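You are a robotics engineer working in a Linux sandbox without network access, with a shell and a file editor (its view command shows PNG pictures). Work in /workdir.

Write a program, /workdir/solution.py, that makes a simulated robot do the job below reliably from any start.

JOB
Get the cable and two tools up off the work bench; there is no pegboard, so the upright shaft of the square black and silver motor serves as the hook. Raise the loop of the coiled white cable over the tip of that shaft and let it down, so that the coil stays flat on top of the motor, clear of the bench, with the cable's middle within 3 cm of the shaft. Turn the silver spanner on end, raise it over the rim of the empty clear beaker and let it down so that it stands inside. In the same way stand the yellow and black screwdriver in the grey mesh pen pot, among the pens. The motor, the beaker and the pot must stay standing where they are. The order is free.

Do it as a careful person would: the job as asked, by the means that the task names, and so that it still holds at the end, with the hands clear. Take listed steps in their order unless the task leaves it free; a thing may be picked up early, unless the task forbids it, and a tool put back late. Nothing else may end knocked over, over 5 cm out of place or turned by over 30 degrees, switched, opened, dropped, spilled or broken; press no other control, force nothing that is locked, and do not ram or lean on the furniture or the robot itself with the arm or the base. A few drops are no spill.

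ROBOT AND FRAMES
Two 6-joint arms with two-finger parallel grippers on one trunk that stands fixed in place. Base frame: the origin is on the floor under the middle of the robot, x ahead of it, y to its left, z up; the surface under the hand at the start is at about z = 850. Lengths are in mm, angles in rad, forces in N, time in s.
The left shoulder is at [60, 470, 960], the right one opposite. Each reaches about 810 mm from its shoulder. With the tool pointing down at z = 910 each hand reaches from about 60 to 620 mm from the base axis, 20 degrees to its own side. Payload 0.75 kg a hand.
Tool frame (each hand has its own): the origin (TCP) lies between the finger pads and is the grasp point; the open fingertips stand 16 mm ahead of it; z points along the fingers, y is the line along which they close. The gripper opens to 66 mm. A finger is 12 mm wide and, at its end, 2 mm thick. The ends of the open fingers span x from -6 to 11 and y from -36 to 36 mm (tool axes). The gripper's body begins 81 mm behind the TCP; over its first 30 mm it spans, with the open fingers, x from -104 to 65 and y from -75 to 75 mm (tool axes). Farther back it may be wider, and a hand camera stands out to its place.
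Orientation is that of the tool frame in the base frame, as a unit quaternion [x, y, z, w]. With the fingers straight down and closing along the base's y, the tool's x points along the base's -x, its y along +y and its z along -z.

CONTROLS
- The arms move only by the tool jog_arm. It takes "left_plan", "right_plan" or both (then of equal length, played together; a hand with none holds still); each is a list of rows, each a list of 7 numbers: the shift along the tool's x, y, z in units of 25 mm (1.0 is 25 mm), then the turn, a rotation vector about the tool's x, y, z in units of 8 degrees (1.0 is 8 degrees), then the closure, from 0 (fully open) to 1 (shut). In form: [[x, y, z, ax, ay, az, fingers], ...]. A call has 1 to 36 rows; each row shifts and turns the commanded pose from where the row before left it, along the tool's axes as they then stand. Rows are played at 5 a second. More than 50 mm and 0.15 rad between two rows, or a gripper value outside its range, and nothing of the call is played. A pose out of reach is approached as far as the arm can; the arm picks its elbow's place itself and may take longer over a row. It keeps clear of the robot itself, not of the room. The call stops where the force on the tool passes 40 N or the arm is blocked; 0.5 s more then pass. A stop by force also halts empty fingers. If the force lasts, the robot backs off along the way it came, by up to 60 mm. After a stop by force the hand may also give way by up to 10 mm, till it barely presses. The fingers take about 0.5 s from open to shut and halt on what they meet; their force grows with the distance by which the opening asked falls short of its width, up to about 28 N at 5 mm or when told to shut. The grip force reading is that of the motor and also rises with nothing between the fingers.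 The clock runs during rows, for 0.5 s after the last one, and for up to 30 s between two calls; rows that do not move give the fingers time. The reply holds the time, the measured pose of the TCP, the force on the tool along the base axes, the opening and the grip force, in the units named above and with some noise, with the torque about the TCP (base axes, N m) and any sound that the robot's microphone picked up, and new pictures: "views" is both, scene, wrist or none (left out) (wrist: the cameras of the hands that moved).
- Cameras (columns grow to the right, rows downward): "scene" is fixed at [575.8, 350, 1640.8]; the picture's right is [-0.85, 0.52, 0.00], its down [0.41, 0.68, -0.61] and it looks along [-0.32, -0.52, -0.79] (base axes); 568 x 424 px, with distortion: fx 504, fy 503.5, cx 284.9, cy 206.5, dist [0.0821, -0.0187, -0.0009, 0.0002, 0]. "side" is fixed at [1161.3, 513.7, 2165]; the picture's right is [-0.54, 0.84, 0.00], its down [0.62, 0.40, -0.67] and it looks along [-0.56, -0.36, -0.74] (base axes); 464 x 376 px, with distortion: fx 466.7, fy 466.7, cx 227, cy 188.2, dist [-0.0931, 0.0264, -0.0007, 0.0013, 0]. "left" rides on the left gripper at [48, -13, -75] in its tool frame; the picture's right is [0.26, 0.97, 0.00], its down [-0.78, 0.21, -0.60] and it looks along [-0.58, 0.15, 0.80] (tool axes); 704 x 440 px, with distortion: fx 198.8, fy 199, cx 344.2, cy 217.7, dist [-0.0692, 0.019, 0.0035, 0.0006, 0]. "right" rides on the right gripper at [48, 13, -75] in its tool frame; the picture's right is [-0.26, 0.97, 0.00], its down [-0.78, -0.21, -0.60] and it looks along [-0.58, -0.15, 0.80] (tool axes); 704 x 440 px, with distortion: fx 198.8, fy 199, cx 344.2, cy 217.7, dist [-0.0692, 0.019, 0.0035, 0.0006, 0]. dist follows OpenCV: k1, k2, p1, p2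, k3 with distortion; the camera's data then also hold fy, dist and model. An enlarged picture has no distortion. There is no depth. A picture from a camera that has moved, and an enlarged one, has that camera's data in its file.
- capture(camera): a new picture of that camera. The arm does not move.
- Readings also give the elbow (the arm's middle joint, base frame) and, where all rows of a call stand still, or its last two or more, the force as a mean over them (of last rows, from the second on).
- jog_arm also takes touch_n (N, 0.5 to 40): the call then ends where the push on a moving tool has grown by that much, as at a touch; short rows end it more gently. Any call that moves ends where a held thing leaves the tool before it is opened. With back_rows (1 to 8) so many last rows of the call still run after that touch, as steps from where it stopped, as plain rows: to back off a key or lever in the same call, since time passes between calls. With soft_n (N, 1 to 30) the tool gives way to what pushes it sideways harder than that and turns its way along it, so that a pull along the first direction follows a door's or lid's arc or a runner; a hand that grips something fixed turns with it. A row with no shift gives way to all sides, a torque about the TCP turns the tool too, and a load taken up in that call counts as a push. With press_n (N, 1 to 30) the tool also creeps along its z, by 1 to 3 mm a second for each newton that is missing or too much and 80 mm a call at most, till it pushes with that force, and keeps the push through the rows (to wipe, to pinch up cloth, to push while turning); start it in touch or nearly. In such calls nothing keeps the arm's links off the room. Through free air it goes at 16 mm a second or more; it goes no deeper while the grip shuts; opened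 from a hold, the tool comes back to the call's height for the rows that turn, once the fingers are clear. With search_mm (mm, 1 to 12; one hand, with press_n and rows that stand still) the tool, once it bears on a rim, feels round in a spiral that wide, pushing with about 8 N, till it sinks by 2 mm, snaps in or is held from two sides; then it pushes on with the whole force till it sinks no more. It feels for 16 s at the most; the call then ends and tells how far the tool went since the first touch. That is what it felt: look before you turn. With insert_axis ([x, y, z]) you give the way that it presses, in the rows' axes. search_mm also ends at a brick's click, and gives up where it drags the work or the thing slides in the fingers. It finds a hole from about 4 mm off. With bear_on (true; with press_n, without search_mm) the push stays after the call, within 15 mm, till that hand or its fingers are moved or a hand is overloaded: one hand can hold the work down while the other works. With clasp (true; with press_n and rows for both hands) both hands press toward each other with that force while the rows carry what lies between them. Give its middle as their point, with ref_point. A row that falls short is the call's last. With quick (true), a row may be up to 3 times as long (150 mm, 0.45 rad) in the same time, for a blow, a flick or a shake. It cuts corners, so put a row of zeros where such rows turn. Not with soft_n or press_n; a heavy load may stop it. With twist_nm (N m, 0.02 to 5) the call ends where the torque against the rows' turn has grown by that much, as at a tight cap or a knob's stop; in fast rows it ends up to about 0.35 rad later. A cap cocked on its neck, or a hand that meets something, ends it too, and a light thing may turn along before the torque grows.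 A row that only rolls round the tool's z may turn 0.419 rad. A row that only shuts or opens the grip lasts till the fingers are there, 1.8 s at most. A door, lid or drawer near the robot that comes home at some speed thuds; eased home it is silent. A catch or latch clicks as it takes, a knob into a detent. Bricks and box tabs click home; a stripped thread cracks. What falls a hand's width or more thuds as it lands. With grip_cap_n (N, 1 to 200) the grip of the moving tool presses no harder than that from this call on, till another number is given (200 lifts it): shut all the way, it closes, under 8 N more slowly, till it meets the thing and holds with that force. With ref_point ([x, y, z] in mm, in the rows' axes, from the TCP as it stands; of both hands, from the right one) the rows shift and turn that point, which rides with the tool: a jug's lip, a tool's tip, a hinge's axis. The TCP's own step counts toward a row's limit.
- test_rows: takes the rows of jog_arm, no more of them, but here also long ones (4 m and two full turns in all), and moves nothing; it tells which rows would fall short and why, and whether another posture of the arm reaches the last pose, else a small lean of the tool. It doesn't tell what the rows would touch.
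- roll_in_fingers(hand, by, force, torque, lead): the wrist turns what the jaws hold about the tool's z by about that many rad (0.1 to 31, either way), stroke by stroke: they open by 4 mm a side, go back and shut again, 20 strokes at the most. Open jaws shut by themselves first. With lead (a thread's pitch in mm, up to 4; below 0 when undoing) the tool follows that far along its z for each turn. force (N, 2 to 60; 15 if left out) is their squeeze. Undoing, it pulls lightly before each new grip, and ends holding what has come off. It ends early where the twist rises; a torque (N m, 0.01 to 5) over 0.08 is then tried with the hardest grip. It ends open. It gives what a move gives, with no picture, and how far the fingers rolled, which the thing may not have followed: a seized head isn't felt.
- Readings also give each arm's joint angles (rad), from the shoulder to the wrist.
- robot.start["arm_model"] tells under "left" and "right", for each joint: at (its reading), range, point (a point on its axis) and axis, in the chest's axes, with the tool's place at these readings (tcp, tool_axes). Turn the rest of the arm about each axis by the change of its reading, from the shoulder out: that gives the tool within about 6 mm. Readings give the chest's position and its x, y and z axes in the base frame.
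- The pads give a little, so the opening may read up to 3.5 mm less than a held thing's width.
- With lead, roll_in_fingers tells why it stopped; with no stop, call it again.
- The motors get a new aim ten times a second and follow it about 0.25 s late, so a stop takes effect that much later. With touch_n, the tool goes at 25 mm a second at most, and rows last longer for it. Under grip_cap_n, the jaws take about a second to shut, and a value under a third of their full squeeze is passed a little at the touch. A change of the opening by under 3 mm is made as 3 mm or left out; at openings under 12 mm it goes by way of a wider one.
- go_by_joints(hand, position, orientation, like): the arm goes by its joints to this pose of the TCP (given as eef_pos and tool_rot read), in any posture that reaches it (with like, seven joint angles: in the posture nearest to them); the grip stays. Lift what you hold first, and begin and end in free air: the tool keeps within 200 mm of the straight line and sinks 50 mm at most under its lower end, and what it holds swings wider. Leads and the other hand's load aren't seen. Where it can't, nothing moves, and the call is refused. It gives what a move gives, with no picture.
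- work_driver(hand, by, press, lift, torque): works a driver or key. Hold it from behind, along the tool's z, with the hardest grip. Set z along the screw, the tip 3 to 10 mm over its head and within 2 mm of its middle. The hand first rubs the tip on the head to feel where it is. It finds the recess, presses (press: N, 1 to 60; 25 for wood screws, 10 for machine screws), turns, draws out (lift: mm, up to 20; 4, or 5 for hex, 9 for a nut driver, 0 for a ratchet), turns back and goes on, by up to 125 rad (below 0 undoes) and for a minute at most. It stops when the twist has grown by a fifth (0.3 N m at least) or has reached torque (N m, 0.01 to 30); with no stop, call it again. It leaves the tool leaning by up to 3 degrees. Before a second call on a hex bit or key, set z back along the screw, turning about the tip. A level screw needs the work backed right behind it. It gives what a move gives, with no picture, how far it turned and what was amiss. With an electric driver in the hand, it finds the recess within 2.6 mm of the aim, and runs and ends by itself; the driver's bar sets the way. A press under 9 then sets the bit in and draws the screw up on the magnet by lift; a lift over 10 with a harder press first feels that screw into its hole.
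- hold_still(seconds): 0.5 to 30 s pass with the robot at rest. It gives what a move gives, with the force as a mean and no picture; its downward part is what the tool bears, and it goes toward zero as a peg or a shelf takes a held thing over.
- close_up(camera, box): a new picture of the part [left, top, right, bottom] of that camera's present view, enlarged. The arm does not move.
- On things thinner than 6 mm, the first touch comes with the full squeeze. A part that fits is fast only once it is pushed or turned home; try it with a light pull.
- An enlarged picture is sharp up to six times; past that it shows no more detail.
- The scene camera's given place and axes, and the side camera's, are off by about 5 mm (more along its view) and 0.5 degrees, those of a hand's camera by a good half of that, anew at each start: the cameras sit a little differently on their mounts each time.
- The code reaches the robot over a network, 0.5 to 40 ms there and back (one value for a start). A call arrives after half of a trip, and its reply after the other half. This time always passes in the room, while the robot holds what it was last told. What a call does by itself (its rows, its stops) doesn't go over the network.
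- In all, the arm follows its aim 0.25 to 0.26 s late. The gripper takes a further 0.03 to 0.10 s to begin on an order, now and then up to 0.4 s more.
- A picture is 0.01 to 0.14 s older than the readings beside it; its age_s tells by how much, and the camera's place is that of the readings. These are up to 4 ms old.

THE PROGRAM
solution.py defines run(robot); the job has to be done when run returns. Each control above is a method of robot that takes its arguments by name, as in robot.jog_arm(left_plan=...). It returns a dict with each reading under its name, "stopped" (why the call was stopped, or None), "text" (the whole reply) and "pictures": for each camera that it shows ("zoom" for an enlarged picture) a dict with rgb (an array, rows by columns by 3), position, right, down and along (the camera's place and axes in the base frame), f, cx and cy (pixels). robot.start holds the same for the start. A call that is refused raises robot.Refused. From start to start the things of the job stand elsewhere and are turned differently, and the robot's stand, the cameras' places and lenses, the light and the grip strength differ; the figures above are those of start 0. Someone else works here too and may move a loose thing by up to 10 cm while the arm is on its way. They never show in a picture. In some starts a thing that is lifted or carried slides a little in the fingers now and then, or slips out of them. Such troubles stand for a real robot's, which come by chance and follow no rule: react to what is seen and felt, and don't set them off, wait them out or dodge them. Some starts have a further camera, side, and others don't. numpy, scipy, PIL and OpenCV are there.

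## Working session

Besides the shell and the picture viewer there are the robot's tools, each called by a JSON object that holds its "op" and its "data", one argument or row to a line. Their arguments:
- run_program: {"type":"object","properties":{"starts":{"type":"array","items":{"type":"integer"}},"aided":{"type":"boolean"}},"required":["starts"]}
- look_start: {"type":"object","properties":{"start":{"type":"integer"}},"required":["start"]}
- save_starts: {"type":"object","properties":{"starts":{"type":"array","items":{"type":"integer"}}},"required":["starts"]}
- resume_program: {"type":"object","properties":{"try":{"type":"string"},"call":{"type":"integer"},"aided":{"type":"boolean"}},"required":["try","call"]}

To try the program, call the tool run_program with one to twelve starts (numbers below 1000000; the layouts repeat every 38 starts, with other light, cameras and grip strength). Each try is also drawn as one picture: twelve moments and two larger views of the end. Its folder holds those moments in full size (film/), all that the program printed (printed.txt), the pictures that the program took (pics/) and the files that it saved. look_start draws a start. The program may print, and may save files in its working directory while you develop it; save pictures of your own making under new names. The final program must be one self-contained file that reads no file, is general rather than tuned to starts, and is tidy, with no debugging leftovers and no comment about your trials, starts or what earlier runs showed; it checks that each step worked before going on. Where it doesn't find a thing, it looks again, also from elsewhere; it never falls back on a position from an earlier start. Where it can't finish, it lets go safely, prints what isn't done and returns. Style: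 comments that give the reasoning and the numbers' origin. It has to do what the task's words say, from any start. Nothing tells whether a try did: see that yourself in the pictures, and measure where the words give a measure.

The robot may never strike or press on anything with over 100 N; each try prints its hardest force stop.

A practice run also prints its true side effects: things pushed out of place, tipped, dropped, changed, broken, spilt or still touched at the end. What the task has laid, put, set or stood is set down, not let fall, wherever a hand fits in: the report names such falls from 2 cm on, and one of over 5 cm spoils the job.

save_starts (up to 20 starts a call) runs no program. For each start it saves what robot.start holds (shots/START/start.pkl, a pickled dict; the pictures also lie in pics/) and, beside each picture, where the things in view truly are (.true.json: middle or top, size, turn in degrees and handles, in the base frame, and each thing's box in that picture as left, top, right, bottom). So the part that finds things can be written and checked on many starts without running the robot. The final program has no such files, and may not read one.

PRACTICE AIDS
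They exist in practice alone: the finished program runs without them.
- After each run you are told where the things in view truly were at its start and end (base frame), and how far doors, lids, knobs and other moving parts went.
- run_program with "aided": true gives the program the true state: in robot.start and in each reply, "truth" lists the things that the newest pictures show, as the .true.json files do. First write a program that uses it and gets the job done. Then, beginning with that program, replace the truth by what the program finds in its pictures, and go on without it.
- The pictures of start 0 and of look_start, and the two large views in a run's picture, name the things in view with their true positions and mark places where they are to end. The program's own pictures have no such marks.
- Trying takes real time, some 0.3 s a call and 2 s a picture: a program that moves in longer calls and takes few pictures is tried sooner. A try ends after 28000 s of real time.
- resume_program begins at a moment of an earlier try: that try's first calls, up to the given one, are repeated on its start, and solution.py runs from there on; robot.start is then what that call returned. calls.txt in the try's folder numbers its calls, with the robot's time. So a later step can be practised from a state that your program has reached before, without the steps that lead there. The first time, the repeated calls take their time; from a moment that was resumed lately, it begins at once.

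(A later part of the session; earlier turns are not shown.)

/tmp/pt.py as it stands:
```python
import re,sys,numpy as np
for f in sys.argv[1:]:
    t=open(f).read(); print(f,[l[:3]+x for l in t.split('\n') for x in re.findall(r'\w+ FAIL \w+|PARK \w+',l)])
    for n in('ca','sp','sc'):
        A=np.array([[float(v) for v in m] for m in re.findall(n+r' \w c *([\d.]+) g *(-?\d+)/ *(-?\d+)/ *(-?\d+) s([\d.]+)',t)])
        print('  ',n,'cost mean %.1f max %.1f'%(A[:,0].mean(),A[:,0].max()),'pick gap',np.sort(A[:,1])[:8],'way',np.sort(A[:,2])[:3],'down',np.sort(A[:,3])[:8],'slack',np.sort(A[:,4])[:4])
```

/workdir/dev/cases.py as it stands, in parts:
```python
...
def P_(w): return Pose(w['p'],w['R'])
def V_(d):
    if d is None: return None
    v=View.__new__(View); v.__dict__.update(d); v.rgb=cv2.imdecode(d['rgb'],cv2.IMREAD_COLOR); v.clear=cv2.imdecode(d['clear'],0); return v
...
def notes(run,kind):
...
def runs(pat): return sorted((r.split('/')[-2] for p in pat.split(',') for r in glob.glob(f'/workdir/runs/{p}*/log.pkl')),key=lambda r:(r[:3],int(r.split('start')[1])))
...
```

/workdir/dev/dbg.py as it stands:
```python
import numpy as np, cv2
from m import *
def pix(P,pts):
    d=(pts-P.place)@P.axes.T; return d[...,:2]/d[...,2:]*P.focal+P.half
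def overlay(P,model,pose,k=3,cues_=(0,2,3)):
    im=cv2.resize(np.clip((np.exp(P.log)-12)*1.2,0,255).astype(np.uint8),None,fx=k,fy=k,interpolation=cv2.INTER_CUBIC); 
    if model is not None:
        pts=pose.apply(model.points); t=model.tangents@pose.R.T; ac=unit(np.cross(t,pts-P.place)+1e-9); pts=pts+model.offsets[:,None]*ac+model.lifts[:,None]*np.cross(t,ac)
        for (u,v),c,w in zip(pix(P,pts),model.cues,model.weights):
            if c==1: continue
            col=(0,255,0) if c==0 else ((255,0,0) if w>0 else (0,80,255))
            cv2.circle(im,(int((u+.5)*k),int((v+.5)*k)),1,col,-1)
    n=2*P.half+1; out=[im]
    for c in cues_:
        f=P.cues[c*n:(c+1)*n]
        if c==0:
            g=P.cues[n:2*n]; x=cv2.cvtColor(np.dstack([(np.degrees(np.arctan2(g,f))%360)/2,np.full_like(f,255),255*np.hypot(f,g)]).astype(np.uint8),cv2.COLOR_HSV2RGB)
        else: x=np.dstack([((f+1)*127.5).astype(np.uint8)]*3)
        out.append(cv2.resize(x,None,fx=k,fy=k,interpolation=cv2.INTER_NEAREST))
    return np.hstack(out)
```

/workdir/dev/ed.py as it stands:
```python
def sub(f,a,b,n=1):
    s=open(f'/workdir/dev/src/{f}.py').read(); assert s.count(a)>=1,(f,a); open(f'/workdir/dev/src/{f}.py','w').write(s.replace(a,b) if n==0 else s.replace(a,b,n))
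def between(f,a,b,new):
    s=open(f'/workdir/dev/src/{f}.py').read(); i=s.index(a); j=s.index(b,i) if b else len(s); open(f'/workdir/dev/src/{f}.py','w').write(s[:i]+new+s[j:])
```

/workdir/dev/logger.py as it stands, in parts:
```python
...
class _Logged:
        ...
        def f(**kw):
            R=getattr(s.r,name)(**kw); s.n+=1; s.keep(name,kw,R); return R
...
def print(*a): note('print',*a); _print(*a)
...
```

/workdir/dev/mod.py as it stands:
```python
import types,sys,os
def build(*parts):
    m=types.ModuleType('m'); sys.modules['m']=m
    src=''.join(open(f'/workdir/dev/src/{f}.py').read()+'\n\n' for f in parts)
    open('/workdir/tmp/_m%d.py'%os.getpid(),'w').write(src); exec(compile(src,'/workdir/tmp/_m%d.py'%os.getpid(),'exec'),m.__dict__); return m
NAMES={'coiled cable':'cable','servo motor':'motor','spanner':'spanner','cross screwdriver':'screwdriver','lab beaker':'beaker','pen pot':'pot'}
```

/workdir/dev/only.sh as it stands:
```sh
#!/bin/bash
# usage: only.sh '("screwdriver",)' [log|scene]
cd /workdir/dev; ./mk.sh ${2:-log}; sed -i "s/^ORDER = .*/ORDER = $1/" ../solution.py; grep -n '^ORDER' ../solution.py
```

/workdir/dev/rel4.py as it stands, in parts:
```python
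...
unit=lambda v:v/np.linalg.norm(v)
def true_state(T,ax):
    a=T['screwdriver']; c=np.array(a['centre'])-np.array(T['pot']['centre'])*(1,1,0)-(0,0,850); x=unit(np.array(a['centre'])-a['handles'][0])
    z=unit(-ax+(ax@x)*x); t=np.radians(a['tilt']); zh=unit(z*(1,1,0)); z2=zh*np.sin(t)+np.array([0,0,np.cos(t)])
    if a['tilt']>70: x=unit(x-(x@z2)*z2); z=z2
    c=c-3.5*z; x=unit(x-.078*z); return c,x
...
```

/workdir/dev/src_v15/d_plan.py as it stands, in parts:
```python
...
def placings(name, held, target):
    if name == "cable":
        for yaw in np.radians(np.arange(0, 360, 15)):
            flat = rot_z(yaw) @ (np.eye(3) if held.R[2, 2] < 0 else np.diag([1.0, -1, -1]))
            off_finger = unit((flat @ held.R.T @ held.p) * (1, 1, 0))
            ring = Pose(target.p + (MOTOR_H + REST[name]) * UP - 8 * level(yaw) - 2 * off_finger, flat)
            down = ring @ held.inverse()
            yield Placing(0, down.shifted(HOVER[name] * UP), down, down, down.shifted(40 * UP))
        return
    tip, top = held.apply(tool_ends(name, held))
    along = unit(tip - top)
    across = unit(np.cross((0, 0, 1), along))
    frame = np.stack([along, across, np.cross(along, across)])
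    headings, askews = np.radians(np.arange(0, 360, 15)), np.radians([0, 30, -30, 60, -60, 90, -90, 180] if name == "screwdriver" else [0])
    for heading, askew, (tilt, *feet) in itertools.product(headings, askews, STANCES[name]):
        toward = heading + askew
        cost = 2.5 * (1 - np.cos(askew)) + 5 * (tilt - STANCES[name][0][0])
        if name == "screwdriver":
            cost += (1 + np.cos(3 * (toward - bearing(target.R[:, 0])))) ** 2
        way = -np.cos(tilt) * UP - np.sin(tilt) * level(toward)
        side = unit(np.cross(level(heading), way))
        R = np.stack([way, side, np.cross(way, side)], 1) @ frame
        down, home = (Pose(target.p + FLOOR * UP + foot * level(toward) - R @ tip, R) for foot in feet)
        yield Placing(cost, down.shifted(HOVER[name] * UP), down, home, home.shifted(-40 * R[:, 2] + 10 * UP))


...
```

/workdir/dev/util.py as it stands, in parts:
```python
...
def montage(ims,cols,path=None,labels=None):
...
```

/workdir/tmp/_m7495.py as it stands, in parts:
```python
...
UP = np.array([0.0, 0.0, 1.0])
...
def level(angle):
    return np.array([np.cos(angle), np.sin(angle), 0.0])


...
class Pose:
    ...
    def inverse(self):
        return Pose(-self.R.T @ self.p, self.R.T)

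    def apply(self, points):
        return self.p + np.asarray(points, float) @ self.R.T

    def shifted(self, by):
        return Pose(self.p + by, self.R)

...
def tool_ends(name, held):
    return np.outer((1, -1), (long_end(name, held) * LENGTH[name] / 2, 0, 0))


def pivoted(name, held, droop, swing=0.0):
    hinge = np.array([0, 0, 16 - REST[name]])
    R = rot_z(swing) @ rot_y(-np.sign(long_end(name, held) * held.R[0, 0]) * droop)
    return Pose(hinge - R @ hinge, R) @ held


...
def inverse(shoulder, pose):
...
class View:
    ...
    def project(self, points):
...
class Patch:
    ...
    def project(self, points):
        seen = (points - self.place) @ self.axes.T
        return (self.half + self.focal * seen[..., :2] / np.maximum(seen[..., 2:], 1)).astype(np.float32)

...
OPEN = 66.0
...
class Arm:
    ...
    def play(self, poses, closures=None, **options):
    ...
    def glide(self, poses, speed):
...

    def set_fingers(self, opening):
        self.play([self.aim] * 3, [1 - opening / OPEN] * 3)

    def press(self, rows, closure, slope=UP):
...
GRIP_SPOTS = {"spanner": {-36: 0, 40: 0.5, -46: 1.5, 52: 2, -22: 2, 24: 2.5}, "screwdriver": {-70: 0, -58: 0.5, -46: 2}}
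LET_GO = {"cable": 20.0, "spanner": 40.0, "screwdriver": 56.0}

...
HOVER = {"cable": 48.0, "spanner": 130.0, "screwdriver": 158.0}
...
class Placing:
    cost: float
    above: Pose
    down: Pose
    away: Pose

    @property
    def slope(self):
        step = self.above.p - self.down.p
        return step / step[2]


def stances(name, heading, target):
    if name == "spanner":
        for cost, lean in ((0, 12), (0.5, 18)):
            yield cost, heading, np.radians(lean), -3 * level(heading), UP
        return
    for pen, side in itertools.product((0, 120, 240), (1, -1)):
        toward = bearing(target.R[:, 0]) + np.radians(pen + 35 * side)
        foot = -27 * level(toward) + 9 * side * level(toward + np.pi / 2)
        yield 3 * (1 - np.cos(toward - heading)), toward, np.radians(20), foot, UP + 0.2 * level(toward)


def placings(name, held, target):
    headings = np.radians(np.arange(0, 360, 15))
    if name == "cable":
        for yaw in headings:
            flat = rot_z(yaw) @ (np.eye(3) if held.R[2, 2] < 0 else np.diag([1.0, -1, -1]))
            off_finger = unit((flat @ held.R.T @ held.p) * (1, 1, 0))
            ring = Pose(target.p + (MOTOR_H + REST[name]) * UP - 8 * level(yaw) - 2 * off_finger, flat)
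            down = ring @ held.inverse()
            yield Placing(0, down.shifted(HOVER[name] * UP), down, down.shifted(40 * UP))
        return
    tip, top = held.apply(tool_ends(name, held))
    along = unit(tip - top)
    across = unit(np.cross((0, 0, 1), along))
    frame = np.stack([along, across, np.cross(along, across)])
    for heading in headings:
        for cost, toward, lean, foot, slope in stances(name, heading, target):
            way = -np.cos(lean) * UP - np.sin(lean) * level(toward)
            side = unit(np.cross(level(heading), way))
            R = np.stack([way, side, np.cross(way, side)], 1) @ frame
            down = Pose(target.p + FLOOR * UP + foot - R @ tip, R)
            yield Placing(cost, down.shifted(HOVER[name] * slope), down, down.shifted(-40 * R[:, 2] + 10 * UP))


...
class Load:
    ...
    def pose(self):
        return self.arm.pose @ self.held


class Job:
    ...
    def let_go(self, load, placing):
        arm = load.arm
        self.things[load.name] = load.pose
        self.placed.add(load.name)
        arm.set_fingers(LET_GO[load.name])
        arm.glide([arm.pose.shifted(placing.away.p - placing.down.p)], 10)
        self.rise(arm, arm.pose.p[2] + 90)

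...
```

```bash
cd /workdir/dev; cat > zv.py <<'E'
from cases import *
ims=[];lab=[]
for r in (x for a in sys.argv[1:] for x in runs(a) if x==a or '_' not in a):
    c=[c for c in notes(r,'sight') if c['w'][1]=='screwdriver'][-1]; w=c['w']
    for d in w[8]:
        v=V_(d['view']); p=w[7]['p']+np.array([0,0,110.])
        u=v.project(np.array([p,p+v.axes[0]*120])); h=int(np.linalg.norm(u[1]-u[0])); x,y=u[0].astype(int)
        im=cv2.copyMakeBorder(v.rgb,h,h,h,h,cv2.BORDER_CONSTANT)[y:y+2*h,x:x+2*h]
        ims.append(cv2.resize(np.clip(im*1.3,0,255).astype(np.uint8),(380,380),interpolation=cv2.INTER_CUBIC)); lab.append(r)
montage(ims,4,'../tmp/a.png',lab)
E
python zv.py 016; python lg.py 016_start25 34 45
```

```text
34 t77 l 16 P d0 c1.00 [ 550.7  -13.4 1077.7] w 32.7 F [ 3.7 -2.7  5.7] 
35 t77 l 1  d7 c1.00 [ 552.5  -16.3 1070.5] w 32.7 F [-16.5  14.7  -0.6] 
36 t81 l 16 P d0 c1.00 [ 546.7  -17.9 1028.6] w 32.7 F [ 2.3 -2.   5.1] 
37 t85 l 15 P d0 c1.00 [ 543.8  -17.4 1017. ] w 32.7 F [ 3.7 -2.4  8.1] 
38 t87 l 7 P d0 c1.00 [ 543.8  -17.2 1016.8] w 32.7 F [ 2.2 -1.   8.7] 
     # lowered screwdriver 4.78 <546 -47 1012 az-153 el-70> <546 -47 1017 az-150 el-70>  TRUE [510 -43 952] -178
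39 close_up scene [201, 86, 449, 424]
     # sight screwdriver 0.79 0.94 1 <518 -50 950 az-171 el-70> <511 -46 950 az-176 el-68> <515 -59 850 az90 el0> [P] True <542 -46 1012 az-150 el-70>  TRUE [510 -43 952] -178
40 t88 l 3  d0 c0.15 [ 542.6  -18.5 1011.5] w 55.9 F [ 2.3 -1.9  5.3] 
41 t90 l 7  d41 c0.15 [ 522.3   12.9 1002.7] w 55.9 F [ 11.4 -10.7  -1.9] 
42 t92 l 8  d90 c0.15 [ 522.7   13.1 1076.1] w 55.9 F [-0.4  0.3 -9.7] 
43 t99 l 30  d370 c0.15 [ 186.2  305.  1160. ] w 55.9 F [-0.2 -1.3  5. ] 
44 t100 l 3  d31 c0.15 [ 189.8  300.3 1130.6] w 55.9 F [-1.3 -1.6  8.1] 
45 close_up scene [201, 86, 449, 424]
     # in place screwdriver scene 0.95 True <533 -58 942 az-178 el-59> [515. -59. 850.] P  TRUE [528 -57 944] 173
     # print Not done: the cable is not at the motor. 
     # print Not done: the spanner is not at the beaker. 
     # print The screwdriver is in its place at the pot. 
```

View /workdir/tmp/a.png

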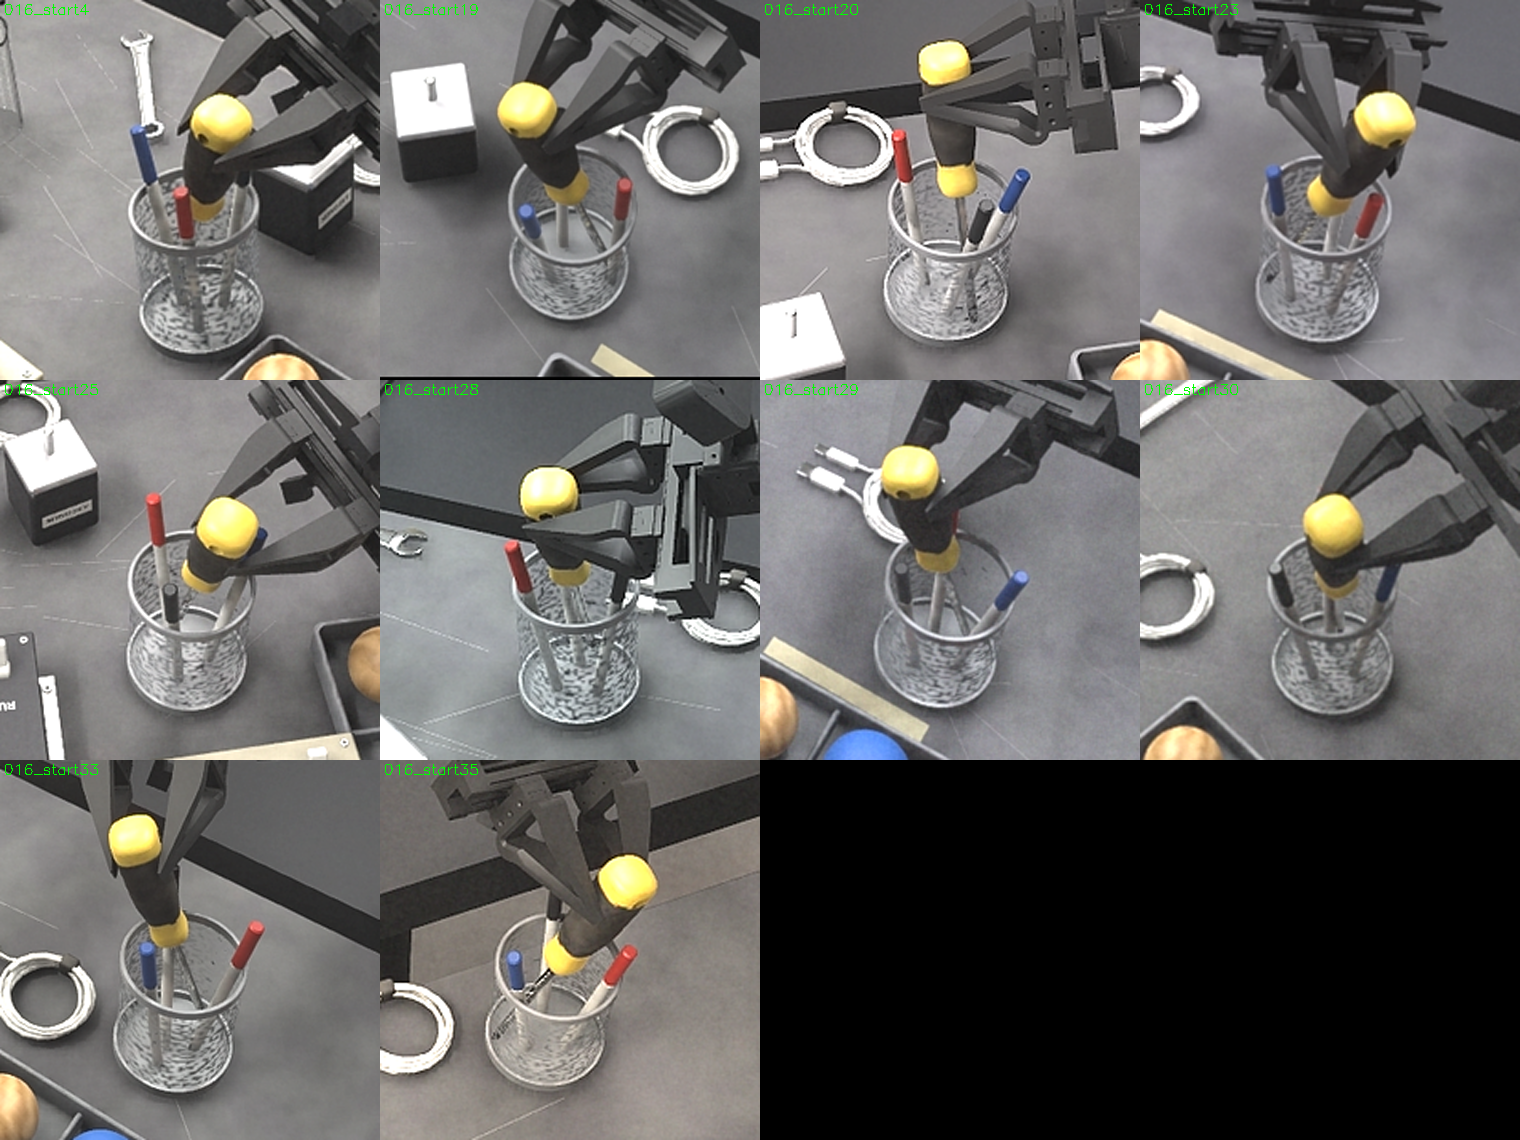

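```bash
cd /workdir/dev; cat > bias.py <<'E'
from cases import *
from rel4 import true_state
for r in runs(sys.argv[1]):
    S=[c for c in notes(r,'sight') if c['w'][1]=='screwdriver']; sh=[c for c in notes(r,'shut') if c['w'][1]=='screwdriver']
    if not S: continue
    S=[c for c in S if c['n']>sh[-1]['n']]
    w0=S[0]['w']; grip=P_(w0[10]).inverse()@P_(w0[5]); out=[]
    for c in S:
        w=c['w']; tool=P_(w[10]); pc,x=true_state(c['T'],tool.R[:,2]); g=tool@grip; seen=P_(w[6])
        z=unit(tool.R[:,2]*(1,1,0)); y=np.cross(UP,z); f=lambda v:'(%3.0f %3.0f)'%(v@z,v@y)
        tip=pc+102*x; stip=seen.apply((102,0,0))-w[7]['p']
        out.append('%s%d grip%s seen%s tip%s'%('R' if w[9] else 'h',len(w[8]),f(np.degrees(x-g.R[:,0])),f(np.degrees(x-seen.R[:,0])),f(tip-stip)))
    print('%-11s'%r,'spot %3.0f w%.0f'%(grip.inverse().p[0],sh[-1]['w'][2]),' | '.join(out[-3:]))
E
python bias.py 014,015,016
```

```text
014_start0  spot -56 w31 h2 grip(  9  -2) seen( -0   1) tip( -3  -2) | h2 grip(  9  -2) seen(  1   0) tip( -1  -5) | R2 grip( 13  -1) seen(  6   8) tip( 11  14)
014_start4  spot -71 w30 h2 grip( 22  -1) seen(  2  -0) tip(  1   3) | h2 grip( 24  -0) seen(  2  -1) tip(  3  -0) | R2 grip( 25  -0) seen(  3   4) tip(  5  11)
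014_start6  spot -57 w31 h2 grip(  0  -1) seen(  1   0) tip(  4  -1) | R2 grip( -0  -1) seen(  5   9) tip( 10  17)
014_start7  spot -72 w32 h2 grip( -2  -1) seen( -0   0) tip( -3  -2) | R2 grip( -1  -2) seen(  3  -4) tip(  3 -11)
014_start11 spot -71 w30 h2 grip( -0   2) seen(  0   1) tip( -2   3) | R2 grip( -1   1) seen(  5  -3) tip(  8  -7)
014_start13 spot -72 w32 h2 grip(  4  -7) seen(  2  -2) tip(  5  -5) | R2 grip(  4  -6) seen(  8  -4) tip( 16 -10)
014_start15 spot -71 w30 h2 grip( -1  -6) seen(  1  -0) tip(  3  -1) | R2 grip( -1  -7) seen(  6  -3) tip( 14  -7)
014_start25 spot -72 w33 h2 grip(  7   1) seen(  3   1) tip(  6   3) | h2 grip(  8  -0) seen(  2  -1) tip(  5   0) | R2 grip(  9  -0) seen(  4  -0) tip(  6  -5)
014_start31 spot -72 w33 h2 grip( -1   3) seen(  3  -1) tip(  3  -2) | h2 grip( -3   2) seen(  1  -1) tip(  2  -3) | R2 grip( -4   2) seen(  2   6) tip(  2   9)
014_start37 spot -71 w30 h2 grip(  0   1) seen(  2   2) tip(  3   1) | R2 grip(  1   0) seen(  2  -0) tip(  4   0)
015_start16 spot -71 w31 h1 grip(  0  -2) seen(  0   1) tip(  1   6) | h1 grip(  1  -2) seen(  1   1) tip(  6   7) | R1 grip( -2  -3) seen( -0   0) tip( -0   5)
015_start17 spot -71 w30 h1 grip(  1  -3) seen(  1   0) tip( -3  -2) | R1 grip( -0  -3) seen(  1  -3) tip( -7 -10)
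015_start19 spot -73 w33 h1 grip(  9  -1) seen(  1   1) tip( -5  -2) | R1 grip(  7  -2) seen(  2   0) tip(  7   0)
015_start20 spot -71 w30 h1 grip(  3  -0) seen(  3   1) tip(  7  -1) | h1 grip(  3  -1) seen(  1  -1) tip(  1  -4) | R1 grip(  1  -0) seen( -1   7) tip( -5  14)
015_start23 spot -59 w31 h1 grip(  1   4) seen( -0   2) tip(  2  -2) | h1 grip(  2   3) seen(  3  -3) tip( 22 -17) | R1 grip(  2   4) seen(  3   5) tip( 16   1)
015_start28 spot -73 w33 h1 grip( -1  -5) seen(  2  -0) tip(  3  -0) | R1 grip(  0  -4) seen(  4  -6) tip( 11 -25)
015_start29 spot -73 w33 h1 grip( -1  -5) seen(  2  -2) tip(  4  -2) | R1 grip(  0  -4) seen(  2   0) tip(  1   8)
015_start30 spot -71 w32 h1 grip(  3   5) seen( -1   0) tip( -1  -3) | R1 grip(  6   5) seen(  4   9) tip( 10  27)
015_start33 spot -72 w32 h1 grip( -1  -2) seen(  3  -5) tip(  6  -9) | h1 grip( -1  -3) seen(  0  -1) tip(-12  -5) | R1 grip( -0  -2) seen(  1   3) tip(  4   7)
015_start35 spot -72 w32 h1 grip(  0   4) seen(  2   4) tip( -3  -7) | h1 grip(  0   4) seen(  3   4) tip(  0  -3) | R1 grip(  0   4) seen(  4  11) tip( 17  25)
016_start4  spot -71 w30 h1 grip(  1   2) seen(  4  -0) tip(  5  -3) | h1 grip(  2   2) seen(  3   0) tip(  9   7) | R1 grip(  2   1) seen(  3  -6) tip( -1 -25)
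016_start19 spot -72 w33 h1 grip(  9  -1) seen(  7   4) tip( 14  10) | R1 grip(  7  -1) seen(  5   5) tip( 16  18)
016_start20 spot -71 w30 h1 grip(  2   2) seen(  2  -1) tip(  5  -1) | R1 grip( -0   3) seen( -1   6) tip( -1  19)
016_start23 spot -59 w31 h1 grip(  2   1) seen(  0   1) tip(  4  -1) | h1 grip(  2   2) seen(  2   1) tip( 16  -6) | R1 grip(  2   2) seen(  2   7) tip( 14  10)
016_start25 spot -70 w34 h1 grip( -5  -1) seen( -4   1) tip( -9  -4) | h1 grip( -5  -0) seen( -3  -0) tip(-10  -5) | R1 grip( -4  -1) seen( -1   0) tip(  6  -1)
016_start28 spot -71 w27 h1 grip(  2  -4) seen(  5  -2) tip( 16 -21) | R1 grip(  2  -4) seen(  4   4) tip(  7   4)
016_start29 spot -72 w32 h1 grip( -2  -3) seen(  9   2) tip( 14   4) | h1 grip( -1  -2) seen(  5  -2) tip(  4  -8) | R1 grip( -1  -2) seen(  6   4) tip( 11  11)
016_start30 spot -73 w34 h1 grip(  3   2) seen(  4   2) tip(  6   1) | h1 grip(  4   2) seen(  3   0) tip(  3 -11) | R1 grip(  5   4) seen(  5   2) tip( 14  18)
016_start33 spot -73 w30 h1 grip(  5   4) seen( 10   4) tip(  6  10) | h1 grip(  4   4) seen( 11   5) tip(  5  10) | R1 grip(  4   5) seen( 11   3) tip( 27  16)
016_start35 spot -72 w32 h1 grip( 14   5) seen(  5   2) tip( 13  -2) | h1 grip( 13   6) seen(  6   2) tip( 16  -2) | R1 grip( 13   6) seen(  6   3) tip( 18   7)
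```

```bash
cd /workdir/dev; python - <<'E'
from ed import *
sub('d_plan','"screwdriver": 56.0}','"screwdriver": 64.0}')
sub('d_plan','''        foot = -27 * level(toward) + 9 * side * level(toward + np.pi / 2)
        yield 3 * (1 - np.cos(toward - heading)), toward, np.radians(20), foot, UP + 0.2 * level(toward)
''','''        foot = -25 * level(toward) + 12 * side * level(toward + np.pi / 2)
        yield 6 * np.cos(toward - heading) ** 2, toward, np.radians(20), foot, UP + 0.2 * level(toward)
''')
sub('d_plan','''    tip, top = held.apply(tool_ends(name, held))
    along = unit(tip - top)''','''    tip, top = pivoted(name, held, 0.04).apply(tool_ends(name, held))
    along = unit(tip - top)''')
sub('d_plan','''            yield Placing(cost, down.shifted(HOVER[name] * slope), down, down.shifted(-40 * R[:, 2] + 10 * UP))
''','''            eased = down.shifted(22 * (name == "screwdriver") * level(toward))
            yield Placing(cost, down.shifted(HOVER[name] * slope), down, eased, eased.shifted(-40 * R[:, 2] + 10 * UP))
''')
sub('d_plan','    down: Pose\n','    down: Pose\n    eased: Pose\n')
sub('d_plan','down, down.shifted(40 * UP))','down, down, down.shifted(40 * UP))')
sub('c_arm','''    def set_fingers(self, opening):
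        self.play([self.aim] * 3, [1 - opening / OPEN] * 3)
''','''    def set_fingers(self, opening):
        self.play([self.aim.shifted(lift * UP) for lift in (5, 10, 15)], [1 - opening / OPEN] * 3)
''')
sub('e_job','''        arm.glide([arm.pose.shifted(placing.away.p - placing.down.p)], 10)
''','''        arm.glide([arm.pose.shifted(pose.p - placing.down.p) for pose in (placing.eased, placing.away)], 6)
''')
E
python plantest.py 2 'range(38)' s > /tmp/f; sed -i "s/for n in('ca','sp','sc'):/for n in [n for n in('ca','sp','sc') if n+' l c' in t or n+' r c' in t]:/" /tmp/pt.py; python /tmp/pt.py /tmp/f; ./only.sh '("screwdriver",)' log
```

```text
/tmp/f []
   sc cost mean 1.5 max 3.9 pick gap [ 8. 12. 12. 14. 15. 16. 17. 17.] way [24. 24. 25.] down [15. 17. 18. 18. 18. 18. 19. 19.] slack [0.27 0.29 0.32 0.32]
1339 ../solution.py
902:ORDER = ("screwdriver",)
```

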